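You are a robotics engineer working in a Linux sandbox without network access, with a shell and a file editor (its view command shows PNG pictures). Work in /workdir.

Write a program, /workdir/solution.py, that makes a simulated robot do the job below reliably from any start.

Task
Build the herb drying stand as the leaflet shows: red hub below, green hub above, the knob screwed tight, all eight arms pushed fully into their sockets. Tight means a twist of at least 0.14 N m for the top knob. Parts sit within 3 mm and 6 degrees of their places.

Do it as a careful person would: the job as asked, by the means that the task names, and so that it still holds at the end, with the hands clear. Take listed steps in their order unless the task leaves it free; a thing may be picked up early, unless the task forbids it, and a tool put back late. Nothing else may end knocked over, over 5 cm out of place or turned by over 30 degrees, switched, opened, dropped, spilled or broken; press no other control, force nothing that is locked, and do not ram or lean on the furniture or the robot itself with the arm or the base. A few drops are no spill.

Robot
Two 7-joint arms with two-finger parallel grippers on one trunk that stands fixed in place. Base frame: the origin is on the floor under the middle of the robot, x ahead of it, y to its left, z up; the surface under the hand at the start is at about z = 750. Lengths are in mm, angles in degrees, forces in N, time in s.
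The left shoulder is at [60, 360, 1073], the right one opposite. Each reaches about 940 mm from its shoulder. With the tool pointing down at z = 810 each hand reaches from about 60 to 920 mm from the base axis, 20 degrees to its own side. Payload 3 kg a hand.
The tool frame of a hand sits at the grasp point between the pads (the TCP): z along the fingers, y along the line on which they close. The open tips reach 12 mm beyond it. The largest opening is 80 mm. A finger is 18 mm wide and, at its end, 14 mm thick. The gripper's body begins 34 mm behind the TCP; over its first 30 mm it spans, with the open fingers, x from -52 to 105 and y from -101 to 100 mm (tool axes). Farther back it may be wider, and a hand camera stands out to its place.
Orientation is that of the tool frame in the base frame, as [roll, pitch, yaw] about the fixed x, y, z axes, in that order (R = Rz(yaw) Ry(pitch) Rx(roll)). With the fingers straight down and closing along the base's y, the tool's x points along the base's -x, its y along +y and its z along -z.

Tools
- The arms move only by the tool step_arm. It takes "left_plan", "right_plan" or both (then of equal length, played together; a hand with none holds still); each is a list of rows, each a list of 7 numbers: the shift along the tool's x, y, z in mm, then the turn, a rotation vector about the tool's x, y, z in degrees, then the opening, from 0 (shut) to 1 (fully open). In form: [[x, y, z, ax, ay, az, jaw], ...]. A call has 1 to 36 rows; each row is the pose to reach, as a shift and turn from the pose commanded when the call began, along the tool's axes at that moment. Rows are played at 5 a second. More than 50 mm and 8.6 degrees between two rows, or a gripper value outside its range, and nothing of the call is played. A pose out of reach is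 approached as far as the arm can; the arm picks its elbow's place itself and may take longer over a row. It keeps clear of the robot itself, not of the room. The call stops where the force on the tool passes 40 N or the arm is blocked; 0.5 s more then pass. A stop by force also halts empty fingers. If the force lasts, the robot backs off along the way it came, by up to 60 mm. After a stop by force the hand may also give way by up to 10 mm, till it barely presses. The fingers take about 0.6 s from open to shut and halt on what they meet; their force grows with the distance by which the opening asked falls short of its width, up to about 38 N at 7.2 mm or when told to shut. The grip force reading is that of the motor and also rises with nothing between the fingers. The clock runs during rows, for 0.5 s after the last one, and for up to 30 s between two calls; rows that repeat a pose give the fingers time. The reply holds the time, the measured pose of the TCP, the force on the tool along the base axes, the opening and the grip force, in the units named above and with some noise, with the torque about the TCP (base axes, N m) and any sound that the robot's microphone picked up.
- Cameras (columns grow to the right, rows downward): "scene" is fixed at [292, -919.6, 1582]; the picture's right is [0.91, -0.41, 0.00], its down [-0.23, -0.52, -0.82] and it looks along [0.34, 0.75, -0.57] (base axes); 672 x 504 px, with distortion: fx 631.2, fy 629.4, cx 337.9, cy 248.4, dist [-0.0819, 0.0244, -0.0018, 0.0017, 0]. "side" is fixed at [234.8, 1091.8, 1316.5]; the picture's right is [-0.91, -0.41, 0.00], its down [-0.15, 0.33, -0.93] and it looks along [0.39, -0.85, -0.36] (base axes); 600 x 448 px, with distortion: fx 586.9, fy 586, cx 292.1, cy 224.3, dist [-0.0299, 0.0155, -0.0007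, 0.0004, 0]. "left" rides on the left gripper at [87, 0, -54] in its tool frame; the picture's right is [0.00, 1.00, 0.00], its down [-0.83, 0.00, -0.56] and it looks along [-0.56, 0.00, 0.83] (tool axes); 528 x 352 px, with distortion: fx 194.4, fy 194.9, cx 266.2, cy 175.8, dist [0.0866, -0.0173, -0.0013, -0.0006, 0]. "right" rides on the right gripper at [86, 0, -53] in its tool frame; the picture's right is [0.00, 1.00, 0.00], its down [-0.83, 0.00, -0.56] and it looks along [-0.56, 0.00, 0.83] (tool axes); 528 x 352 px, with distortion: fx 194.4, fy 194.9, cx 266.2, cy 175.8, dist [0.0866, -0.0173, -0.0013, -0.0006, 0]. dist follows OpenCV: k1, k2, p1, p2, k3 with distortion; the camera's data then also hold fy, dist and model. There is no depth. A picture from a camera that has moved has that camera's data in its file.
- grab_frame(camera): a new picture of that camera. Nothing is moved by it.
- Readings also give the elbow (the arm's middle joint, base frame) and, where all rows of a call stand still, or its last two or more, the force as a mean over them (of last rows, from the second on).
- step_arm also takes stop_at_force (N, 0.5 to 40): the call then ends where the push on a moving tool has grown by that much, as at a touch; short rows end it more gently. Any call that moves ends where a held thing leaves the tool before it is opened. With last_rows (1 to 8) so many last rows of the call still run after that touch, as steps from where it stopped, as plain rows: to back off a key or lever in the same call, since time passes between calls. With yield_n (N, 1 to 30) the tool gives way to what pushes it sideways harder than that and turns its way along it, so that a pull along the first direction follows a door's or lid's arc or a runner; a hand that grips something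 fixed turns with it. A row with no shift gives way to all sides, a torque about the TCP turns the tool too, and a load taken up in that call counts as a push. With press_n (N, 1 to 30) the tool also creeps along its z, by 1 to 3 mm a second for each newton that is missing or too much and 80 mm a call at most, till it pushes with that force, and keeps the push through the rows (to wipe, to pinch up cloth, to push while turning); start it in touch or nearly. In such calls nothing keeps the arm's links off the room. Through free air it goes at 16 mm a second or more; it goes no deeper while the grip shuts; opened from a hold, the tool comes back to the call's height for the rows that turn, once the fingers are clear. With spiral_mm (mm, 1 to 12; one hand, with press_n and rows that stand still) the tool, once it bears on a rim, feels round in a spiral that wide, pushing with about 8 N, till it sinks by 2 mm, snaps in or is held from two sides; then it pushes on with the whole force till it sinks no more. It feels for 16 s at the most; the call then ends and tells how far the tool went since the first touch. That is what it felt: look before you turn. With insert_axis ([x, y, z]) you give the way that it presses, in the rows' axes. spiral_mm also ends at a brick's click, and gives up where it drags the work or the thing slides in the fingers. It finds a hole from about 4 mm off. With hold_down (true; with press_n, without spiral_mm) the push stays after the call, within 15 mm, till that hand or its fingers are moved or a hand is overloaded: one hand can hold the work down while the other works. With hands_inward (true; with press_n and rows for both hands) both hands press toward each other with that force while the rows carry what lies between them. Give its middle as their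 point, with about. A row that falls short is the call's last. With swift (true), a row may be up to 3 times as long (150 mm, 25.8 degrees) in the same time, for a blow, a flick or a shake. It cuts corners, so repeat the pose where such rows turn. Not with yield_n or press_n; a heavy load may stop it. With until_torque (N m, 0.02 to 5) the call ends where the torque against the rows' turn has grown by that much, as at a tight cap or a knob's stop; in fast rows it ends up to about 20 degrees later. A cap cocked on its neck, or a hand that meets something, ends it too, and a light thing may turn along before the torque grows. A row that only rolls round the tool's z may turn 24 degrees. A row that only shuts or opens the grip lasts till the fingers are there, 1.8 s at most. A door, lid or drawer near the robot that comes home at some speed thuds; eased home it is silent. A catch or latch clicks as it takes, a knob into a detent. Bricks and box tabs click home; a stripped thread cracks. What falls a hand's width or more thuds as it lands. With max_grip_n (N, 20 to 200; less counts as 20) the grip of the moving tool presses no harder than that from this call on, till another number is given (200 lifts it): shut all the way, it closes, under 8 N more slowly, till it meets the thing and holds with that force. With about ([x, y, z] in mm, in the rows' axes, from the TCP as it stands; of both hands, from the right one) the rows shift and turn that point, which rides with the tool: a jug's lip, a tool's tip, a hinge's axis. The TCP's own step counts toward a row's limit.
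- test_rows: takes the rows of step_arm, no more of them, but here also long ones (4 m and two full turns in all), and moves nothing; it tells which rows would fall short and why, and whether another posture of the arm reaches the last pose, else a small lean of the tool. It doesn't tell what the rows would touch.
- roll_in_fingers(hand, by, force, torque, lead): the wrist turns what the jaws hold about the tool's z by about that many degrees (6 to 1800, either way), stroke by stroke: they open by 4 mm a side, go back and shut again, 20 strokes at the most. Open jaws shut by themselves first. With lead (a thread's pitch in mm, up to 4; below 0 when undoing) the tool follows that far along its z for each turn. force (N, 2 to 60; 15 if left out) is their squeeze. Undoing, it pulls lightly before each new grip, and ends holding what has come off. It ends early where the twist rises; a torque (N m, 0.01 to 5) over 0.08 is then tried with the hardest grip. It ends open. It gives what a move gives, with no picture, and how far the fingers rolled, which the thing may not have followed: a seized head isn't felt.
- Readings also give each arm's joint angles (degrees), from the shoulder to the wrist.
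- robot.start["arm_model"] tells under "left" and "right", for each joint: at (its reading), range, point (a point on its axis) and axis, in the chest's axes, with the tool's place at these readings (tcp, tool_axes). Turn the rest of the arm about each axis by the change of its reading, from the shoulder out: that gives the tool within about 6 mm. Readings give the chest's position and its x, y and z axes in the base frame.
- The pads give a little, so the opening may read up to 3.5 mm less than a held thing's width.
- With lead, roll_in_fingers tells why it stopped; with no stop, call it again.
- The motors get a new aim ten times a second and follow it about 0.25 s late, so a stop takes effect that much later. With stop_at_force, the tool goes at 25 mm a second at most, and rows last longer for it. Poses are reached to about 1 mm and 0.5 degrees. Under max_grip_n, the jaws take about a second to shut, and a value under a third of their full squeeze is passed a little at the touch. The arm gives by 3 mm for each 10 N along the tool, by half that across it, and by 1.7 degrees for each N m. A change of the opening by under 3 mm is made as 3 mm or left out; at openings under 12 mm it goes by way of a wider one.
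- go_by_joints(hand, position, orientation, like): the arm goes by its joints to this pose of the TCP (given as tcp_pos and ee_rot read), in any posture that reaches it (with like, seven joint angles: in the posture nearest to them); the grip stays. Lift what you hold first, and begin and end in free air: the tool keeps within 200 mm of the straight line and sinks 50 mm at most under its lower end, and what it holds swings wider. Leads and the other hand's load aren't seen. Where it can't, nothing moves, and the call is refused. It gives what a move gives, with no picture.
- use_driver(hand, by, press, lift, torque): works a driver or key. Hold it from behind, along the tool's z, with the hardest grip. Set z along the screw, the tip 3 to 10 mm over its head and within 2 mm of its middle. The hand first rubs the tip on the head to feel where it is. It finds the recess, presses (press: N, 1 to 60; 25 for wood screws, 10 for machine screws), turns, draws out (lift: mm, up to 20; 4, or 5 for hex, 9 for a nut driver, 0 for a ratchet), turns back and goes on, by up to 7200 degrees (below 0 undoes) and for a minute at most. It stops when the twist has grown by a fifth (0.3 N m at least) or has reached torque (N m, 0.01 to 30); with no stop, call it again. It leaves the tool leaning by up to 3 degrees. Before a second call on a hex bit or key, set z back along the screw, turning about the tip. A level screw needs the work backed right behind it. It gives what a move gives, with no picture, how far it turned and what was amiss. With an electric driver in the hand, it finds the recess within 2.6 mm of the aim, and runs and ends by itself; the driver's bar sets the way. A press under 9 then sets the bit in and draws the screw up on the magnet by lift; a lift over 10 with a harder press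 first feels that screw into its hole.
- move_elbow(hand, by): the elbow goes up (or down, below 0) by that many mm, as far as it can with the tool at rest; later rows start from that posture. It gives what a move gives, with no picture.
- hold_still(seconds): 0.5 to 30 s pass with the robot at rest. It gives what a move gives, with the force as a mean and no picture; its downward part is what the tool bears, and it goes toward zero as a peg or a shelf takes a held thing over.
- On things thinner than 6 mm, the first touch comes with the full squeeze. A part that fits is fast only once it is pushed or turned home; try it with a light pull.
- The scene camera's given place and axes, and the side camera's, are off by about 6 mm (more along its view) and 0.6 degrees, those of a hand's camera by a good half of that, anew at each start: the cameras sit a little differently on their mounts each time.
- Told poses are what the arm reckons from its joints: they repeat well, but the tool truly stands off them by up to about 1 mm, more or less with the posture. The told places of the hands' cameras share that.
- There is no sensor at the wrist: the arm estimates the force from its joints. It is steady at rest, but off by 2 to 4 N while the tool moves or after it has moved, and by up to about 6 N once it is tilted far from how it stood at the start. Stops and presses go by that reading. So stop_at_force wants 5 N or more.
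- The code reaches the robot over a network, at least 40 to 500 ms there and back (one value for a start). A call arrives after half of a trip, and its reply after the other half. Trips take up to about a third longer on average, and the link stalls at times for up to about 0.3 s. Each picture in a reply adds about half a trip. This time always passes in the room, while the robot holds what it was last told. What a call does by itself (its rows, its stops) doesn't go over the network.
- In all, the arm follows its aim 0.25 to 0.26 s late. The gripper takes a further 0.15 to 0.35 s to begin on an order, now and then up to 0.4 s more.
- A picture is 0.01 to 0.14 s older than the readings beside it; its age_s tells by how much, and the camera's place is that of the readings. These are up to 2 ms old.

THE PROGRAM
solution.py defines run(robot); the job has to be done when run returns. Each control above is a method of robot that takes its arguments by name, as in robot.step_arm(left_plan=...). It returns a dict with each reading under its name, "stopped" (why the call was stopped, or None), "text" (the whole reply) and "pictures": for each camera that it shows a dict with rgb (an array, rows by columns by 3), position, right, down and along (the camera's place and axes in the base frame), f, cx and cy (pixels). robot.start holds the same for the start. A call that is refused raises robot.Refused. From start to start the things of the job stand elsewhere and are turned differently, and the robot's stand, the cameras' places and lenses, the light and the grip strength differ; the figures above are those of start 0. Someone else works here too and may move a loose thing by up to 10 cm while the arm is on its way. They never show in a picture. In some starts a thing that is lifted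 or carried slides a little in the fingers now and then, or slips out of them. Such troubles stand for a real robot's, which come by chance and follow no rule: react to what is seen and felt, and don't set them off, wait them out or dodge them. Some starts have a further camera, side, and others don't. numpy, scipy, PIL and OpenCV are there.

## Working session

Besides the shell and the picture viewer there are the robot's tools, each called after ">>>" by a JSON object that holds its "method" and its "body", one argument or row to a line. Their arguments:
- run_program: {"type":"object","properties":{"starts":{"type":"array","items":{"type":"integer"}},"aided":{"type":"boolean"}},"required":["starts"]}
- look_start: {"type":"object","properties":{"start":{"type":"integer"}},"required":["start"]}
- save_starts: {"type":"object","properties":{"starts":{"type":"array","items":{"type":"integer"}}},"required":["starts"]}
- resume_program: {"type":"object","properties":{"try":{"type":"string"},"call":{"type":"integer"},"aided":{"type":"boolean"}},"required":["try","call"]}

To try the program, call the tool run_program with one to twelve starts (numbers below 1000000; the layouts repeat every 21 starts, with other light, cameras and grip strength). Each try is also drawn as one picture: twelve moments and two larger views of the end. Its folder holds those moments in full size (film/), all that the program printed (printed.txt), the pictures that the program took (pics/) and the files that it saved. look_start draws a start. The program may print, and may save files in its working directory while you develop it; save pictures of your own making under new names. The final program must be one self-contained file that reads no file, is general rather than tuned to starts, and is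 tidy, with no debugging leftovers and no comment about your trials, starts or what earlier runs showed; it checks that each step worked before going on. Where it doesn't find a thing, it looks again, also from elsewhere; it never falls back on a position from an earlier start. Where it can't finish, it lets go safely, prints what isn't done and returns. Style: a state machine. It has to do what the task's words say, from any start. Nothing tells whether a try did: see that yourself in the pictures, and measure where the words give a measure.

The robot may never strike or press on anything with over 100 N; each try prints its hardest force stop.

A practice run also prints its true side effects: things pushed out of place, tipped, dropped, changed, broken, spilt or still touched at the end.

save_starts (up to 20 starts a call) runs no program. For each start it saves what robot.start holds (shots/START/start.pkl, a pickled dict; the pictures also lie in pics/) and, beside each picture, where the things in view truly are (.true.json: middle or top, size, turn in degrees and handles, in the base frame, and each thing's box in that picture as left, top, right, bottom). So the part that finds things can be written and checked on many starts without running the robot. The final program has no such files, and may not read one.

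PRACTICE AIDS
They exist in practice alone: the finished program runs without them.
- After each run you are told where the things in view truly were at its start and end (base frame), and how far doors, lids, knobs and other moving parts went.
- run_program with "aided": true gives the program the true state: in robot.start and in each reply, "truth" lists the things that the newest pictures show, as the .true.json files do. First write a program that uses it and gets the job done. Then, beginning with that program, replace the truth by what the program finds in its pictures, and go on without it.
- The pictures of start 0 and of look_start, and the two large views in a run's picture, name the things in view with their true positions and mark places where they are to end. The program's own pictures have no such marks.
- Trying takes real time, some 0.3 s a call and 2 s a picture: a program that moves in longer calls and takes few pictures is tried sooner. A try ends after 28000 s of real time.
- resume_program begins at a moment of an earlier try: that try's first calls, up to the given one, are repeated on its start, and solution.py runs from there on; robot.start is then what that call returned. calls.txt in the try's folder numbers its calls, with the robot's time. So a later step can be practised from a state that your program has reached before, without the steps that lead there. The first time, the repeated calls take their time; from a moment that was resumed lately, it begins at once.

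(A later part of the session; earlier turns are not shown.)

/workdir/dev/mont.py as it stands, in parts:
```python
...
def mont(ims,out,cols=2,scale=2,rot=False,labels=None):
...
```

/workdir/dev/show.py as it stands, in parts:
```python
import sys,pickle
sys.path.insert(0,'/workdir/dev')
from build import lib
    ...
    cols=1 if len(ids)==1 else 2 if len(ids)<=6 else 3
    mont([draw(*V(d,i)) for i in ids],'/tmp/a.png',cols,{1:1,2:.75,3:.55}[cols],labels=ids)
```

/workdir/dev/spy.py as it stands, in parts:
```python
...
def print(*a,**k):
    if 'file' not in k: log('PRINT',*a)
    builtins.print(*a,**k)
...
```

View /workdir/runs/038_start330/film.png

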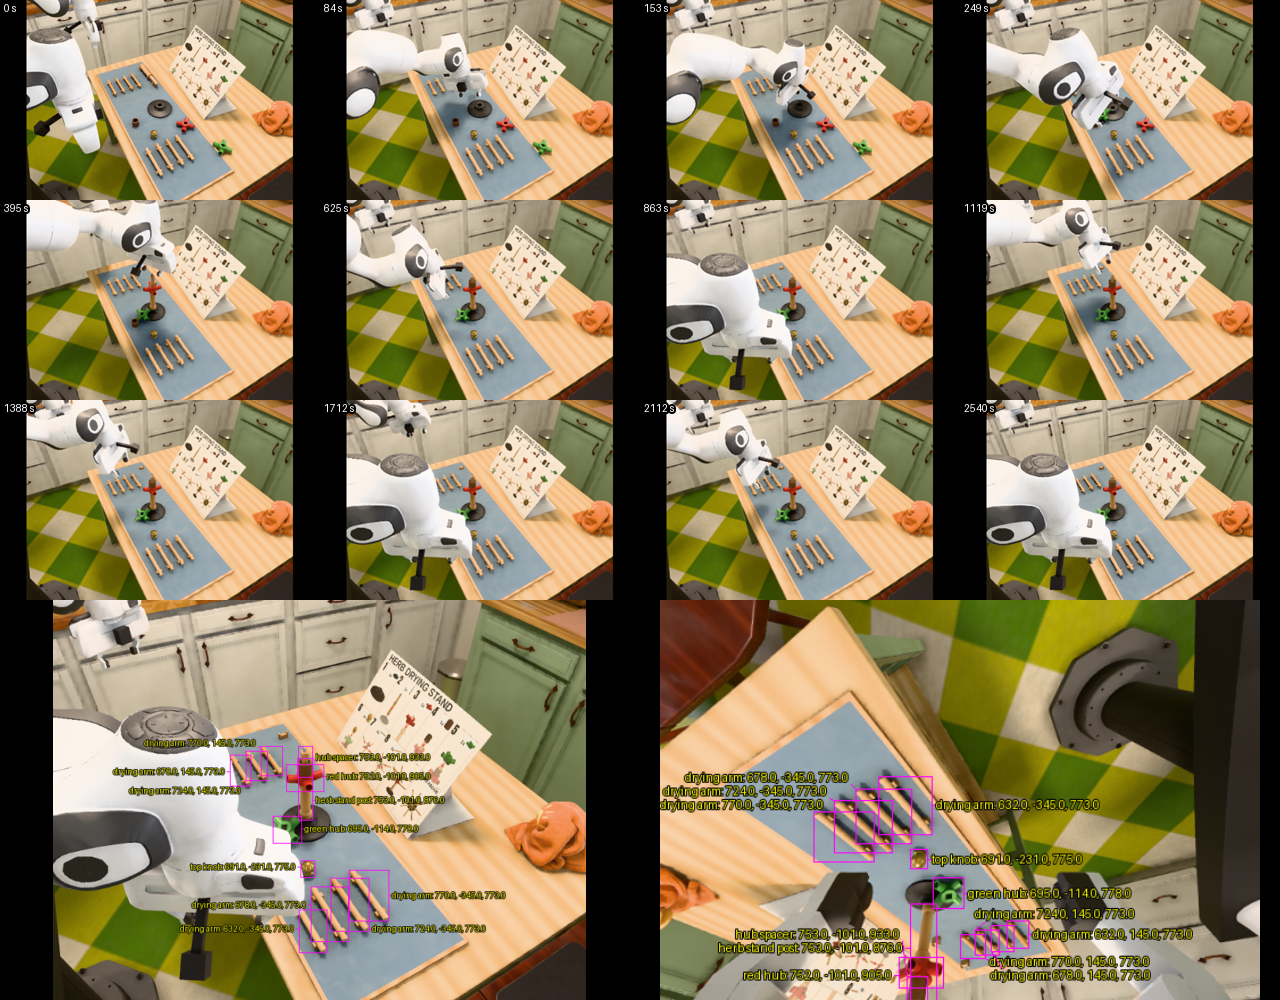

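View /workdir/runs/038_start332/film.png

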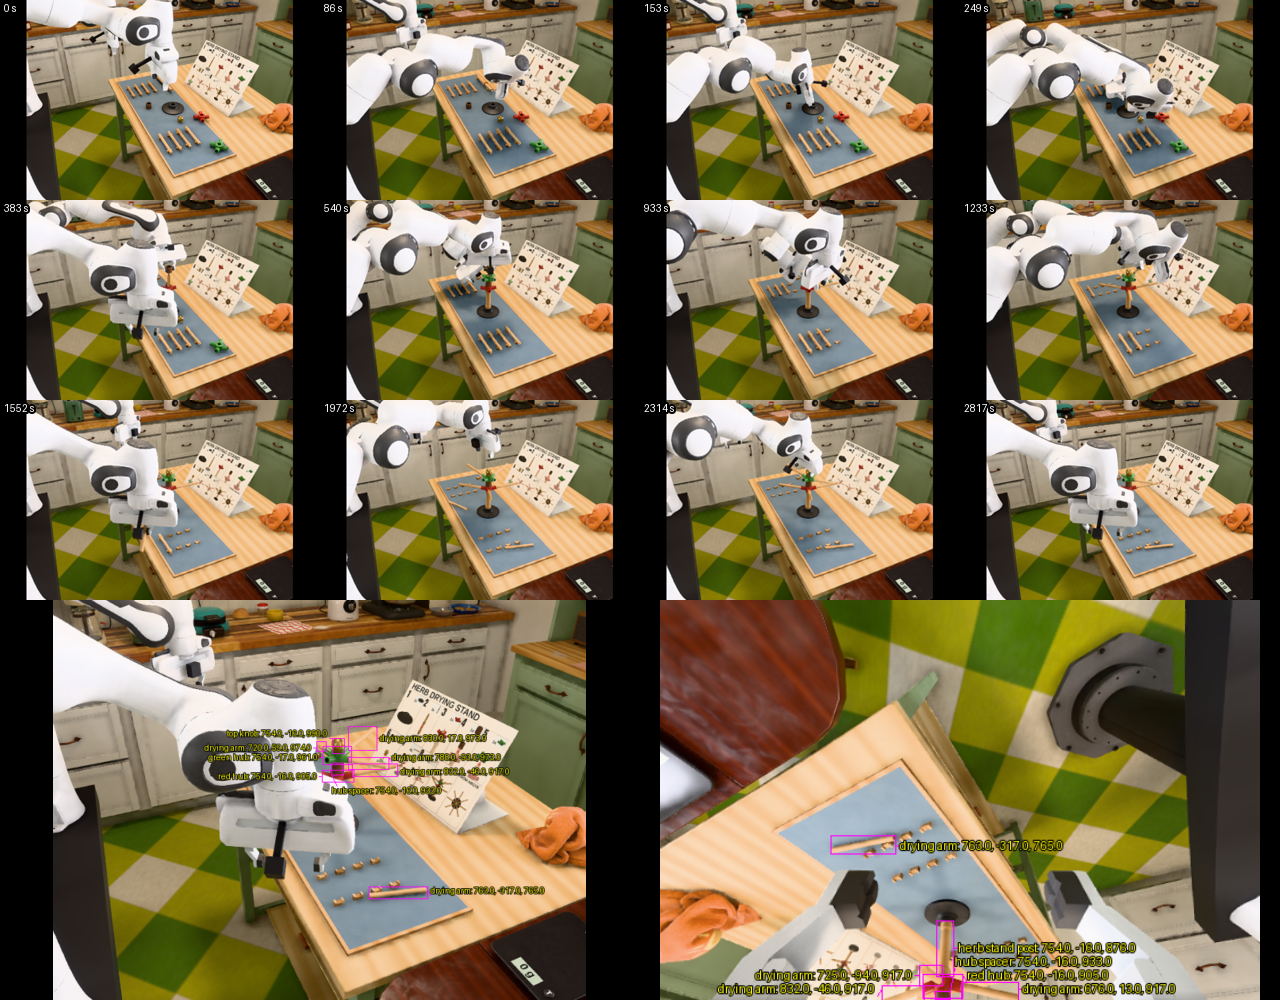

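```bash
cd /workdir && ls runs/038_start332/pics | head -8; cat runs/038_start332/pics/$(ls runs/038_start332/pics | grep json | sed -n 20p); echo; cat runs/038_start332/printed.txt | head -40; awk '$2>1180 && $2<2150' runs/038_start332/calls.txt | awk '{printf "%s:%s:%s ", $1,$2,substr($4,1,2)}'; cat dev/mont.py
```

```text
000_left.json
000_left.png
000_right.json
000_right.png
000_scene.json
000_scene.png
000_side.json
000_side.png
{"position": [813.8, -3.9, 909.2], "right": [0.1926, -0.9812, -0.0088], "down": [-0.9185, -0.1835, 0.3502], "along": [-0.3453, -0.0594, -0.9367], "f": 194.4, "cx": 266.2, "cy": 175.8, "fy": 194.9, "dist": [0.0866, -0.0173, -0.0013, -0.0006, 0], "model": "radial", "age_s": 0.03}
post: in place
red: in place
spacer: in place
green: in place
knob: in place
knob: tight
red arm 1: in place
red arm 2: in place
red arm 3: in place
red arm 4: in place
green arm 1: in place
green arm 2: in place
put_in: the green arm 3 has shifted in the fingers
put_in: row 1 steps farther than a row can; nothing moved
put_in: row 1 steps farther than a row can; nothing moved
fetch: the arm is no longer where it was
put_in: the green arm 3 has shifted in the fingers
put_in: row 1 steps farther than a row can; nothing moved
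green arm 3: in place
fetch: the arm lies where no hand can take it
fetch: the arm lies where no hand can take it
fetch: the arm lies where no hand can take it
fetch: the arm lies where no hand can take it
fetch: the arm lies where no hand can take it
fetch: the arm lies where no hand can take it
fetch: the arm lies where no hand can take it
fetch: the arm lies where no hand can take it
fetch: the arm lies where no hand can take it
Not done: green arm 4
438:1181.6:go 439:1183.4:st 440:1183.7:gr 441:1193.9:st 442:1200.9:go 443:1202.0:go 444:1202.3:gr 445:1204.7:st 446:1206.0:st 447:1207.7:st 448:1210.5:st 449:1210.8:gr 450:1213.5:go 451:1215.5:go 452:1215.9:gr 453:1218.2:st 454:1218.5:gr 455:1224.7:go 456:1227.0:go 457:1227.3:gr 458:1232.9:go 459:1233.3:gr 460:1235.5:st 461:1235.8:gr 462:1236.3:gr 463:1239.3:st 464:1239.6:gr 465:1240.1:gr 466:1243.4:st 467:1243.7:gr 468:1244.2:gr 469:1246.5:st 470:1247.9:st 471:1248.3:gr 472:1248.8:gr 473:1260.0:go 474:1262.4:go 475:1268.0:go 476:1269.6:go 477:1271.7:st 478:1272.0:gr 479:1283.5:st 480:1285.1:go 481:1287.3:go 482:1287.6:gr 483:1290.0:st 484:1291.4:st 485:1293.0:st 486:1295.9:st 487:1296.2:gr 488:1300.2:go 489:1302.8:go 490:1304.0:go 491:1304.3:gr 492:1306.5:st 493:1306.8:gr 494:1313.6:go 495:1315.4:go 496:1317.3:go 497:1318.6:go 498:1318.9:gr 499:1324.2:go 500:1325.6:go 501:1326.0:gr 502:1328.2:st 503:1328.5:gr 504:1329.0:gr 505:1332.0:st 506:1332.4:gr 507:1332.9:gr 508:1336.0:st 509:1336.4:gr 510:1336.8:gr 511:1338.9:st 512:1340.5:st 513:1340.8:gr 514:1341.3:gr 515:1350.8:go 516:1353.3:go 517:1355.8:go 518:1362.3:go 519:1364.8:go 520:1365.1:gr 521:1376.0:st 522:1382.3:go 523:1383.4:go 524:1383.8:gr 525:1386.2:st 526:1387.6:st 527:1389.2:st 528:1392.1:st 529:1392.4:gr 530:1396.1:go 531:1397.6:go 532:1397.9:gr 533:1402.6:go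 534:1405.1:go 535:1411.2:go 536:1413.8:go 537:1416.6:st 538:1416.9:gr 539:1423.6:go 540:1425.6:go 541:1426.0:gr 542:1437.0:go 543:1438.9:go 544:1440.1:go 545:1440.5:gr 546:1462.3:go 547:1464.7:go 548:1467.6:go 549:1470.5:go 550:1470.8:gr 551:1473.1:st 552:1473.5:gr 553:1479.7:go 554:1482.0:go 555:1482.3:gr 556:1488.1:go 557:1488.5:gr 558:1491.4:st 559:1494.2:go 560:1496.9:go 561:1502.8:go 562:1503.2:gr 563:1511.4:go 564:1513.3:go 565:1513.7:gr 566:1525.7:go 567:1528.6:go 568:1528.9:gr 569:1552.0:go 570:1553.9:go 571:1556.5:go 572:1559.2:go 573:1559.5:gr 574:1562.0:st 575:1562.3:gr 576:1567.6:go 577:1570.0:go 578:1570.3:gr 579:1577.1:go 580:1577.4:gr 581:1580.5:st 582:1587.6:go 583:1589.9:go 584:1592.0:go 585:1593.5:go 586:1595.9:st 587:1597.6:st 588:1599.0:st 589:1605.3:go 590:1606.6:go 591:1608.4:st 592:1608.7:gr 593:1619.4:go 594:1619.8:gr 595:1630.9:go 596:1631.2:gr 597:1662.8:go 598:1664.4:go 599:1666.7:go 600:1668.7:go 601:1669.0:gr 602:1676.8:st 603:1683.1:go 604:1684.2:go 605:1684.5:gr 606:1691.6:go 607:1692.8:go 608:1695.4:st 609:1695.7:gr 610:1705.2:go 611:1707.7:go 612:1708.0:gr 613:1718.3:go 614:1719.5:go 615:1719.8:gr 616:1733.1:go 617:1735.9:go 618:1740.7:go 619:1743.0:go 620:1743.3:gr 621:1764.3:go 622:1766.6:go 623:1773.5:go 624:1773.8:gr 625:1782.2:st 626:1786.0:go 627:1789.5:go 628:1789.8:gr 629:1792.2:st 630:1793.6:st 631:1795.2:st 632:1798.0:st 633:1798.4:gr 634:1801.8:go 635:1803.3:go 636:1803.7:gr 637:1807.4:go 638:1809.8:go 639:1815.5:go 640:1818.2:go 641:1818.5:gr 642:1826.3:go 643:1828.2:go 644:1828.5:gr 645:1837.2:go 646:1839.3:go 647:1842.2:go 648:1843.7:go 649:1844.1:gr 650:1867.5:go 651:1869.1:go 652:1870.3:go 653:1870.6:gr 654:1875.9:go 655:1878.3:go 656:1880.7:go 657:1884.3:go 658:1887.0:go 659:1887.3:gr 660:1889.8:st 661:1890.1:gr 662:1896.8:go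 663:1899.0:go 664:1899.3:gr 665:1905.7:go 666:1906.0:gr 667:1909.0:st 668:1916.1:go 669:1918.4:go 670:1923.6:go 671:1926.2:go 672:1928.9:go 673:1930.9:go 674:1932.3:go 675:1934.7:st 676:1936.2:st 677:1937.6:st 678:1943.7:go 679:1945.3:go 680:1947.2:go 681:1949.0:go 682:1951.1:st 683:1951.4:gr 684:1962.0:go 685:1963.1:go 686:1963.5:gr 687:1972.1:go 688:1973.8:go 689:1974.1:gr 690:2006.7:go 691:2009.8:go 692:2014.6:go 693:2016.4:go 694:2017.7:go 695:2018.0:gr 696:2032.0:st 697:2034.2:go 698:2035.8:go 699:2037.8:go 700:2038.1:gr 701:2040.4:st 702:2041.8:st 703:2043.4:st 704:2046.2:st 705:2046.6:gr 706:2050.7:go 707:2052.1:go 708:2054.7:go 709:2056.9:go 710:2058.9:go 711:2059.3:gr 712:2061.4:st 713:2061.7:gr 714:2067.8:go 715:2068.2:gr 716:2072.7:go 717:2073.0:gr 718:2075.0:st 719:2075.3:gr 720:2075.8:gr 721:2078.4:st 722:2078.7:gr 723:2079.2:gr 724:2082.3:st 725:2082.6:gr 726:2083.1:gr 727:2085.1:st 728:2086.5:st 729:2086.9:gr 730:2087.3:gr 731:2094.2:go 732:2096.3:go 733:2098.9:go 734:2102.6:go 735:2104.3:go 736:2104.6:gr 737:2109.5:go 738:2109.8:gr 739:2126.1:go 740:2127.5:go 741:2129.0:go 742:2129.3:gr 743:2138.6:go 744:2138.9:gr 745:2148.6:go import sys,pickle,cv2,numpy as np
def mont(ims,out,cols=2,scale=2,rot=False,labels=None):
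    ims=[cv2.resize(i,None,fx=scale,fy=scale,interpolation=cv2.INTER_CUBIC) for i in ims]
    if rot: ims=[np.ascontiguousarray(i[::-1,::-1]) for i in ims]
    if labels:
        for i,l in zip(ims,labels): cv2.putText(i,str(l),(5,20),0,0.7,(255,255,0),2)
    h=max(i.shape[0] for i in ims); w=max(i.shape[1] for i in ims)
    ims=[cv2.copyMakeBorder(i,0,h-i.shape[0],0,w-i.shape[1],cv2.BORDER_CONSTANT) for i in ims]
    while len(ims)%cols: ims.append(np.zeros_like(ims[0]))
    cv2.imwrite(out,np.vstack([np.hstack(ims[i:i+cols]) for i in range(0,len(ims),cols)])[:,:,::-1])
```

```bash
cd /workdir && cat > dev/pics.py <<'E'
"""pics.py RUN CALL...: the pictures that a clean run took at these calls."""
import sys,glob,cv2
sys.path.insert(0,'/workdir/dev')
from mont import mont
run=sys.argv[1]
grabs=[int(l.split()[0]) for l in open(f'/workdir/runs/{run}/calls.txt') if 'grab' in l]
files=sorted(f for f in glob.glob(f'/workdir/runs/{run}/pics/*.png') if not f.split('/')[-1].startswith('000'))
print(len(grabs),len(files),files[0],files[-1])
ids=[int(a) for a in sys.argv[2:]]
fs=[files[grabs.index(i)] for i in ids]; print(fs)
mont([cv2.imread(f)[:,:,::-1].copy() for f in fs],'/tmp/a.png',2 if len(ids)<=6 else 3,1.4 if len(ids)<=6 else 1.0,labels=ids)
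E
python3 dev/pics.py 038_start332 524 529 532 538 550 552 555 557 573 575 578 580
```

```text
289 289 /workdir/runs/038_start332/pics/004_left.png /workdir/runs/038_start332/pics/933_right.png
['/workdir/runs/038_start332/pics/575_right.png', '/workdir/runs/038_start332/pics/580_right.png', '/workdir/runs/038_start332/pics/583_right.png', '/workdir/runs/038_start332/pics/589_left.png', '/workdir/runs/038_start332/pics/602_right.png', '/workdir/runs/038_start332/pics/604_right.png', '/workdir/runs/038_start332/pics/607_left.png', '/workdir/runs/038_start332/pics/609_left.png', '/workdir/runs/038_start332/pics/627_right.png', '/workdir/runs/038_start332/pics/629_right.png', '/workdir/runs/038_start332/pics/632_left.png', '/workdir/runs/038_start332/pics/634_left.png']
```

View /tmp/a.png

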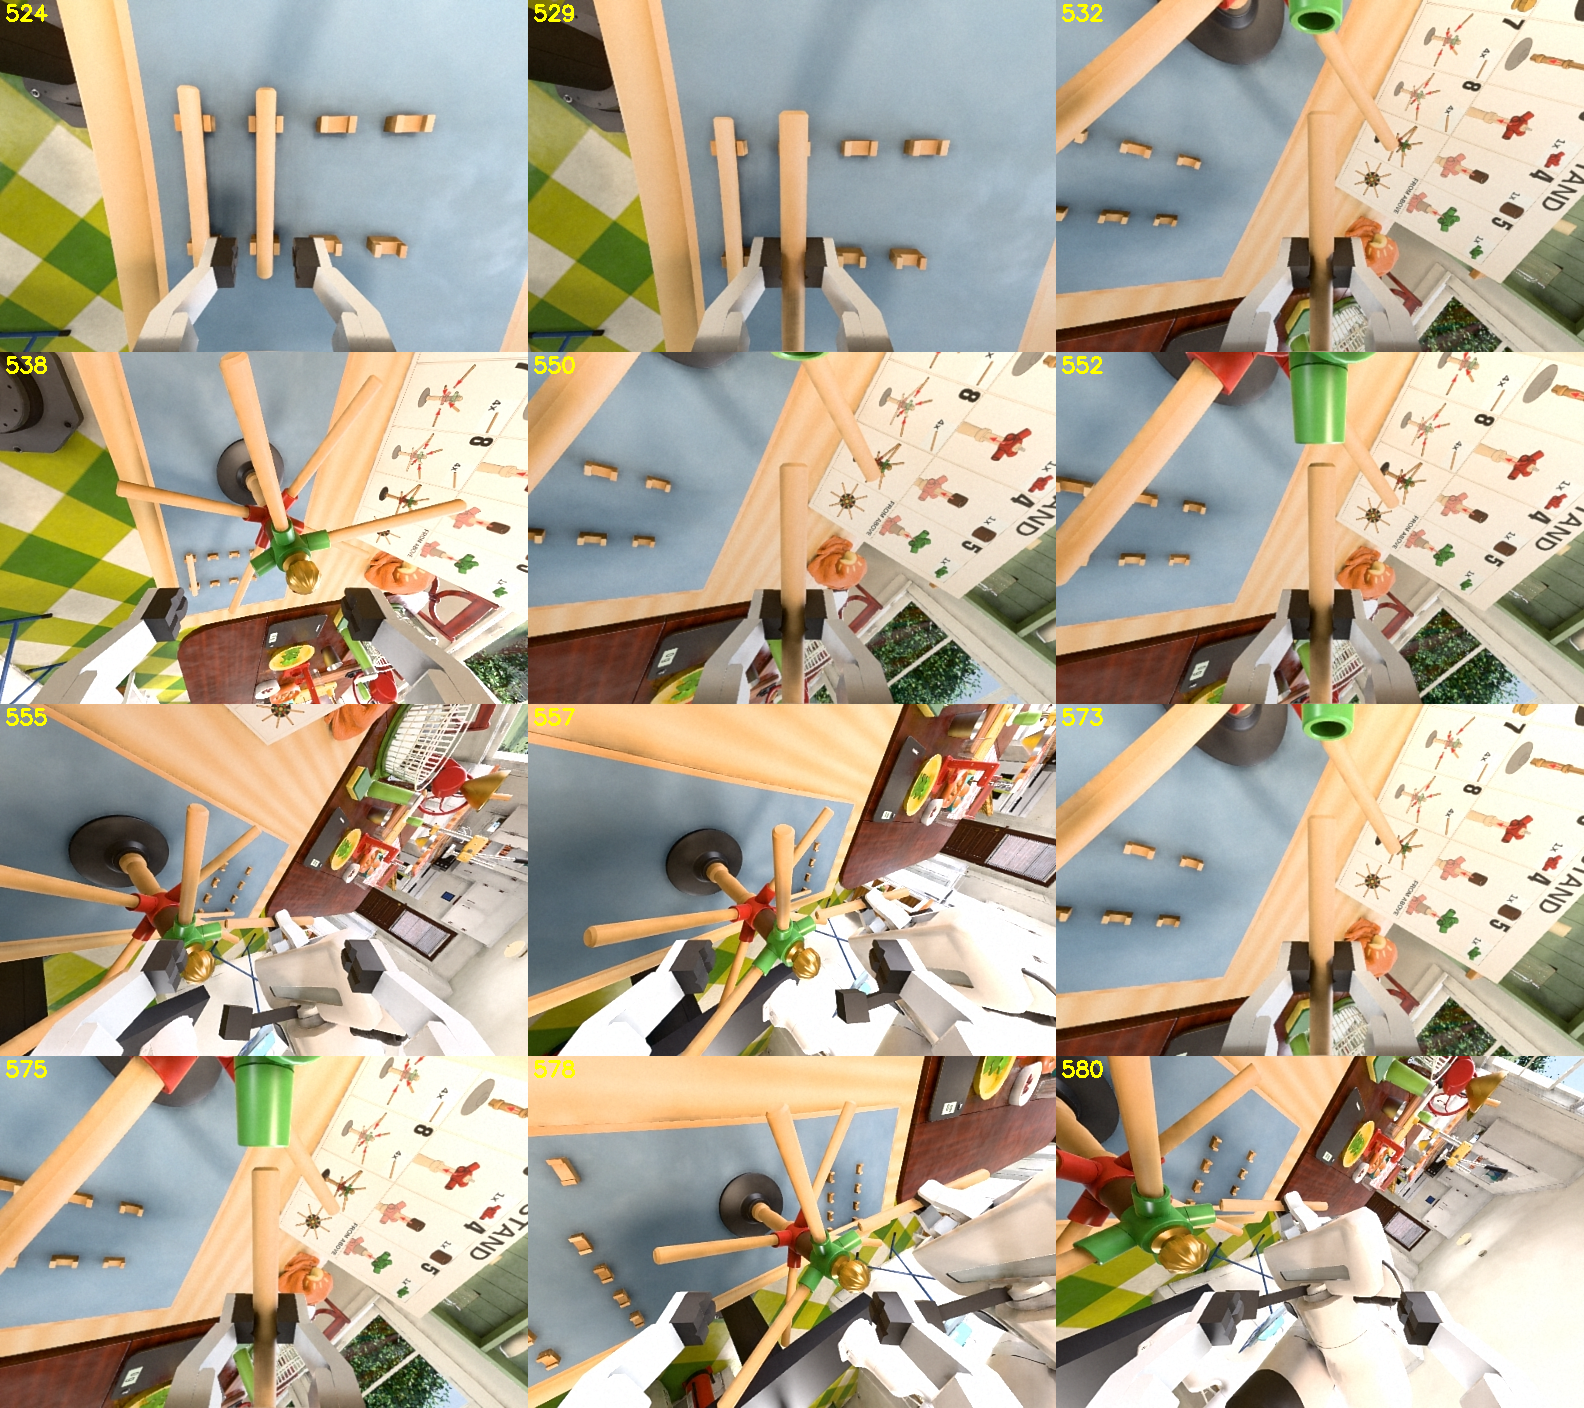

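```bash
cd /workdir && grep -n -A16 "def check_hold" src_bak_0435/k_skills.py; cat runs/038_start331/printed.txt | head -30; awk '$2>780' runs/038_start331/calls.txt | awk '{printf "%s:%d:%s ", $1,$2,substr($4,1,2)}'; echo; awk '$2>300 && $2<560' runs/038_start317/calls.txt | awk '{printf "%s:%d:%s ", $1,$2,substr($4,1,2)}'; echo; awk '$2>190 && $2<600' runs/038_start330/calls.txt | awk '{printf "%s:%d:%s ", $1,$2,substr($4,1,2)}'
```

```text
69:    def check_hold(self):
70-        """Looks how the thing sits in the fingers; gives that view."""
71-        self.expect_held()
72-        body = self.held
73-        view = self.rig.look(body.hand)
74-        if measure([view], Free([body], SLIDE_SPREAD, HERE), self.things) < FAIR:
75-            if measure([view], Free([body], 3 * np.array(SLIDE_SPREAD), HERE), self.things, 30) < FAIR:
76-                raise Trouble(f"the {body.kind} is not clearly seen in the fingers")
77-        return view
78-
79-    def pick_up(self, body, plan, view, lift=LIFT * Z):
80-        self.take(body, plan, view)
81-        self.move(plan.side, pose(lift) @ self.rig.tools[plan.side], 15, f"lifting the {body.kind}", stop_at_force=2 * TOUCH_FORCE)
82-        self.way_out = None
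83-        self.check_hold()
84-
85-    def open_hand(self, side):
post: in place
red: in place
spacer: in place
green: in place
knob: in place
knob: tight
red arm 1: in place
put_in: the red arm 2 has shifted in the fingers
put_in: the red arm 2 could not be put in as it was held
red arm 2: in place
red arm 3: in place
red arm 4: in place
green arm 1: in place
green arm 2: in place
put_in: the right arm did not get through: stopped (right hand): the held thing left the tool; the commanded pose is now the measured one
green arm 3: in place
green arm 4: in place
The stand is built.
289:780:st 290:780:gr 291:786:go 292:788:go 293:788:gr 294:793:go 295:793:gr 296:795:st 297:795:gr 298:795:gr 299:798:st 300:798:gr 301:798:gr 302:801:st 303:801:gr 304:801:gr 305:803:st 306:805:st 307:805:gr 308:805:gr 309:813:go 310:815:go 311:821:go 312:822:gr 313:830:st 314:832:go 315:834:go 316:835:gr 317:837:st 318:838:st 319:839:st 320:842:st 321:842:gr 322:847:go 323:851:go 324:854:go 325:855:go 326:856:gr 327:862:go 328:866:go 329:868:go 330:870:go 331:875:go 332:877:go 333:879:st 334:879:gr 335:885:go 336:887:go 337:887:gr 338:897:go 339:898:go 340:898:gr 341:914:go 342:915:go 343:917:go 344:920:st 345:921:st 346:923:st 347:925:go 348:927:go 349:932:go 350:934:go 351:934:gr 352:939:go 353:941:go 354:941:gr 355:947:go 356:949:go 357:951:go 358:952:go 359:953:gr 360:969:go 361:971:go 362:978:go 363:980:go 364:981:st 365:982:gr 366:992:st 367:993:go 368:994:go 369:994:gr 370:996:st 371:998:st 372:999:st 373:1002:st 374:1002:gr 375:1006:go 376:1008:go 377:1012:go 378:1013:go 379:1014:go 380:1015:gr 381:1017:st 382:1017:gr 383:1023:go 384:1025:go 385:1025:gr 386:1030:go 387:1030:gr 388:1032:st 389:1032:gr 390:1033:gr 391:1035:st 392:1035:gr 393:1036:gr 394:1039:st 395:1039:gr 396:1039:gr 397:1041:st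 398:1042:st 399:1043:gr 400:1043:gr 401:1051:go 402:1053:go 403:1055:go 404:1057:go 405:1063:go 406:1065:go 407:1065:gr 408:1075:st 409:1079:go 410:1080:go 411:1080:gr 412:1082:st 413:1083:st 414:1085:st 415:1088:st 416:1088:gr 417:1095:go 418:1096:go 419:1096:gr 420:1099:st 421:1099:gr 422:1106:go 423:1109:go 424:1110:st 425:1111:gr 426:1118:go 427:1118:gr 428:1121:st 429:1121:gr 430:1121:gr 431:1124:st 432:1124:gr 433:1124:gr 434:1127:st 435:1127:gr 436:1128:gr 437:1130:st 438:1131:st 439:1131:gr 440:1132:gr 441:1163:go 442:1165:go 443:1167:go 444:1173:go 445:1175:go 446:1175:gr 447:1188:st 448:1191:go 449:1193:go 450:1193:gr 451:1195:st 452:1196:st 453:1198:st 454:1201:st 455:1201:gr 456:1204:go 457:1207:go 458:1208:go 459:1208:gr 460:1210:st 461:1210:gr 462:1217:go 463:1220:go 464:1221:st 465:1221:gr 466:1230:go 467:1230:gr 468:1232:st 469:1232:gr 470:1233:gr 471:1235:st 472:1236:gr 473:1236:gr 474:1239:st 475:1239:gr 476:1239:gr 477:1241:st 478:1243:st 479:1243:gr 480:1243:gr 481:1276:go 482:1279:go 483:1283:go 484:1285:go 485:1287:go 486:1289:go 487:1290:st 488:1291:gr 489:1303:st 490:1307:go 491:1307:gr 492:1309:st 493:1310:st 494:1312:st 495:1314:st 496:1315:gr 497:1318:go 498:1320:go 499:1320:gr 500:1322:st 501:1322:gr 502:1330:go 503:1332:go 504:1332:gr 505:1338:go 506:1338:gr 507:1340:st 508:1340:gr 509:1340:gr 510:1343:st 511:1343:gr 512:1343:gr 513:1346:st 514:1346:gr 515:1347:gr 516:1349:st 517:1350:st 518:1350:gr 519:1350:gr 520:1368:go 521:1370:go 522:1375:go 523:1377:go 524:1378:go 525:1378:gr 526:1402:go 527:1404:go 528:1406:go 529:1407:st 530:1409:go 531:1410:go 532:1411:gr 533:1413:st 534:1414:st 535:1415:st 536:1418:st 537:1418:gr 538:1421:go 539:1423:go 540:1424:gr 541:1426:st 542:1426:gr 543:1433:go 544:1433:gr 545:1439:go 546:1440:gr 547:1442:st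 548:1442:gr 549:1442:gr 550:1445:st 551:1445:gr 552:1446:gr 553:1451:st 554:1452:gr 555:1452:gr 556:1458:st 557:1459:st 558:1459:gr 559:1460:gr 560:1472:go 561:1474:go 562:1481:go 563:1483:go 564:1483:gr 565:1493:st 566:1497:go 567:1498:go 568:1498:gr 569:1500:st 570:1502:st 571:1503:st 572:1506:st 573:1506:gr 574:1508:go 575:1515:go 576:1516:go 577:1517:st 578:1518:gr 579:1528:go 580:1528:gr 581:1536:go 582:1537:go 583:1538:gr 584:1557:go 585:1559:go 586:1563:go 587:1564:go 588:1567:st 589:1567:gr 590:1571:go 591:1573:go 592:1579:go 593:1582:go 594:1582:gr 595:1587:go 596:1588:go 597:1588:gr 598:1600:go 599:1603:go 600:1604:gr 601:1612:st 602:1614:go 603:1615:go 604:1615:gr 605:1617:st 606:1619:st 607:1620:st 608:1623:st 609:1623:gr 610:1625:go 611:1625:gr 612:1627:st 613:1627:gr 614:1633:go 615:1635:go 616:1635:gr 617:1641:go 618:1644:go 619:1646:go 620:1648:go 621:1648:gr 622:1650:st 623:1650:gr 624:1651:gr 625:1654:st 626:1655:gr 627:1655:gr 628:1658:st 629:1658:gr 630:1658:gr 631:1660:st 632:1661:st 633:1661:gr 634:1662:gr 635:1673:go 636:1674:go 637:1676:go 638:1679:go 639:1684:go 640:1685:go 641:1686:go 642:1688:st 643:1688:gr 644:1696:st 645:1699:go 646:1700:go 647:1700:gr 648:1702:st 649:1703:st 650:1705:st 651:1707:st 652:1708:gr 653:1710:go 654:1713:go 655:1714:go 656:1715:gr 657:1716:st 658:1717:gr 659:1722:go 660:1725:go 661:1727:go 662:1727:gr 663:1729:st 664:1729:gr 665:1729:gr 666:1732:st 667:1732:gr 668:1732:gr 669:1735:st 670:1735:gr 671:1735:gr 672:1737:st 673:1738:st 674:1738:gr 675:1739:gr 676:1745:go 677:1747:go 678:1750:go 679:1756:go 680:1757:go 681:1760:st 682:1760:gr 683:1768:go 684:1770:go 685:1770:gr 686:1781:go 687:1783:go 688:1783:gr 689:1809:go 690:1812:go 
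130:300:go 131:302:go 132:308:go 133:310:go 134:311:go 135:311:gr 136:318:st 137:320:go 138:324:go 139:326:go 140:326:gr 141:328:st 142:329:st 143:331:st 144:334:st 145:334:gr 146:336:go 147:338:go 148:339:go 149:339:gr 150:341:st 151:341:gr 152:347:go 153:348:st 154:349:gr 155:355:go 156:356:go 157:358:go 158:358:gr 159:359:st 160:360:gr 161:360:gr 162:364:st 163:364:gr 164:364:gr 165:368:st 166:369:st 167:369:gr 168:370:gr 169:373:st 170:374:gr 171:374:gr 172:377:st 173:379:st 174:379:gr 175:379:gr 176:382:st 177:383:gr 178:383:gr 179:386:st 180:387:st 181:388:gr 182:388:gr 183:391:st 184:392:gr 185:392:gr 186:395:st 187:397:st 188:400:go 189:403:go 190:407:go 191:407:gr 192:411:go 193:414:go 194:417:go 195:417:gr 196:421:go 197:423:go 198:424:go 199:424:gr 200:428:go 201:430:go 202:432:go 203:434:go 204:434:gr 205:436:st 206:436:gr 207:441:go 208:443:go 209:443:gr 210:450:go 211:452:go 212:452:gr 213:454:st 214:454:gr 215:455:gr 216:458:st 217:458:gr 218:459:gr 219:463:st 220:463:gr 221:463:gr 222:465:st 223:466:st 224:466:gr 225:466:gr 226:469:go 227:471:go 228:472:go 229:478:go 230:478:gr 231:480:st 232:483:go 233:484:go 234:484:gr 235:486:st 236:488:st 237:490:st 238:492:st 239:492:gr 240:495:go 241:497:go 242:497:gr 243:500:st 244:500:gr 245:507:go 246:508:st 247:508:gr 248:514:go 249:515:go 250:515:gr 251:517:st 252:518:gr 253:518:gr 254:522:st 255:522:gr 256:522:gr 257:525:st 258:526:gr 259:526:gr 260:528:st 261:529:st 262:529:gr 263:530:gr 264:536:go 265:538:go 266:544:go 267:545:go 268:547:go 269:548:go 270:549:st 271:550:gr 272:555:st 273:559:go 
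60:190:st 61:193:st 62:195:st 63:196:gr 64:199:go 65:203:go 66:205:go 67:206:st 68:207:gr 69:211:go 70:212:gr 71:218:go 72:219:gr 73:225:go 74:227:go 75:232:go 76:233:go 77:233:gr 78:237:go 79:238:go 80:241:go 81:244:go 82:244:gr 83:248:go 84:250:go 85:254:go 86:256:go 87:256:gr 88:259:st 89:266:go 90:268:go 91:268:gr 92:270:st 93:272:st 94:273:st 95:276:st 96:276:gr 97:278:go 98:280:go 99:282:go 100:284:go 101:284:gr 102:286:st 103:286:gr 104:294:go 105:296:go 106:297:gr 107:303:go 108:305:go 109:305:gr 110:307:st 111:308:gr 112:308:gr 113:311:st 114:311:gr 115:312:gr 116:317:st 117:318:gr 118:318:gr 119:321:st 120:322:st 121:322:gr 122:323:gr 123:329:go 124:331:go 125:334:go 126:335:go 127:336:gr 128:338:st 129:343:go 130:345:go 131:345:gr 132:347:st 133:348:st 134:351:st 135:353:st 136:354:gr 137:356:go 138:358:go 139:359:go 140:359:gr 141:362:st 142:362:gr 143:368:go 144:371:go 145:372:st 146:373:gr 147:375:st 148:375:gr 149:376:gr 150:380:st 151:380:gr 152:380:gr 153:385:st 154:385:gr 155:385:gr 156:387:st 157:388:st 158:389:gr 159:389:gr 160:394:go 161:397:go 162:404:go 163:407:go 164:408:go 165:410:st 166:410:gr 167:419:go 168:420:go 169:422:st 170:424:go 171:426:go 172:428:go 173:428:gr 174:430:st 175:432:st 176:433:st 177:436:st 178:436:gr 179:440:go 180:441:go 181:442:go 182:443:gr 183:445:st 184:445:gr 185:450:go 186:452:go 187:453:gr 188:458:go 189:460:go 190:462:go 191:464:go 192:466:go 193:466:gr 194:468:st 195:468:gr 196:469:gr 197:473:st 198:473:gr 199:474:gr 200:478:st 201:478:gr 202:478:gr 203:480:st 204:482:st 205:482:gr 206:483:gr 207:484:go 208:487:go 209:489:go 210:494:go 211:496:go 212:497:go 213:497:gr 214:501:go 215:503:go 216:506:go 217:507:go 218:510:st 219:510:gr 220:513:go 221:515:go 222:520:go 223:522:go 224:522:gr 225:530:go 226:531:go 227:532:gr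 228:535:go 229:537:go 230:538:go 231:542:go 232:543:go 233:544:gr 234:547:go 235:548:go 236:555:go 237:556:go 238:557:go 239:558:gr 240:562:go 241:563:go 242:565:go 243:568:go 244:569:go 245:569:gr 246:573:go 247:575:go 248:579:go 249:581:go 250:582:go 251:583:gr 252:591:go 253:592:go 254:593:gr 255:597:go 256:599:go 
```

View /workdir/runs/038_start331/film.png

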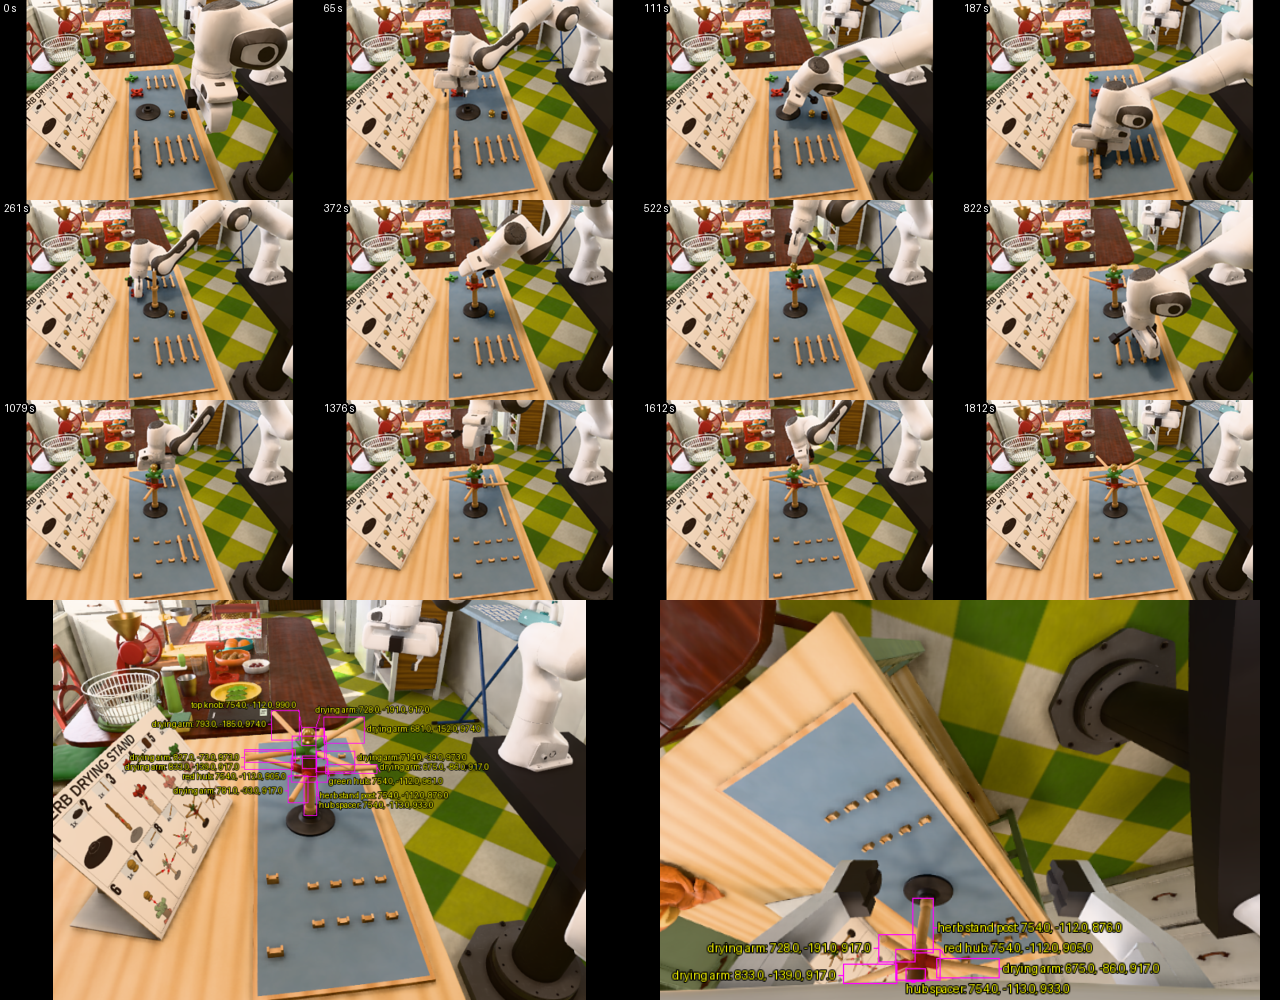

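```bash
cd /workdir && python3 dev/pics.py 038_start331 321 326 548 549 551 552 554 555 558 559 573 578 >/dev/null; cp /tmp/a.png /tmp/b.png; python3 dev/pics.py 038_start317 149 151 154 158 160 161 163 164 167 168 170 171 > /dev/null
```

```text
(no output)
```

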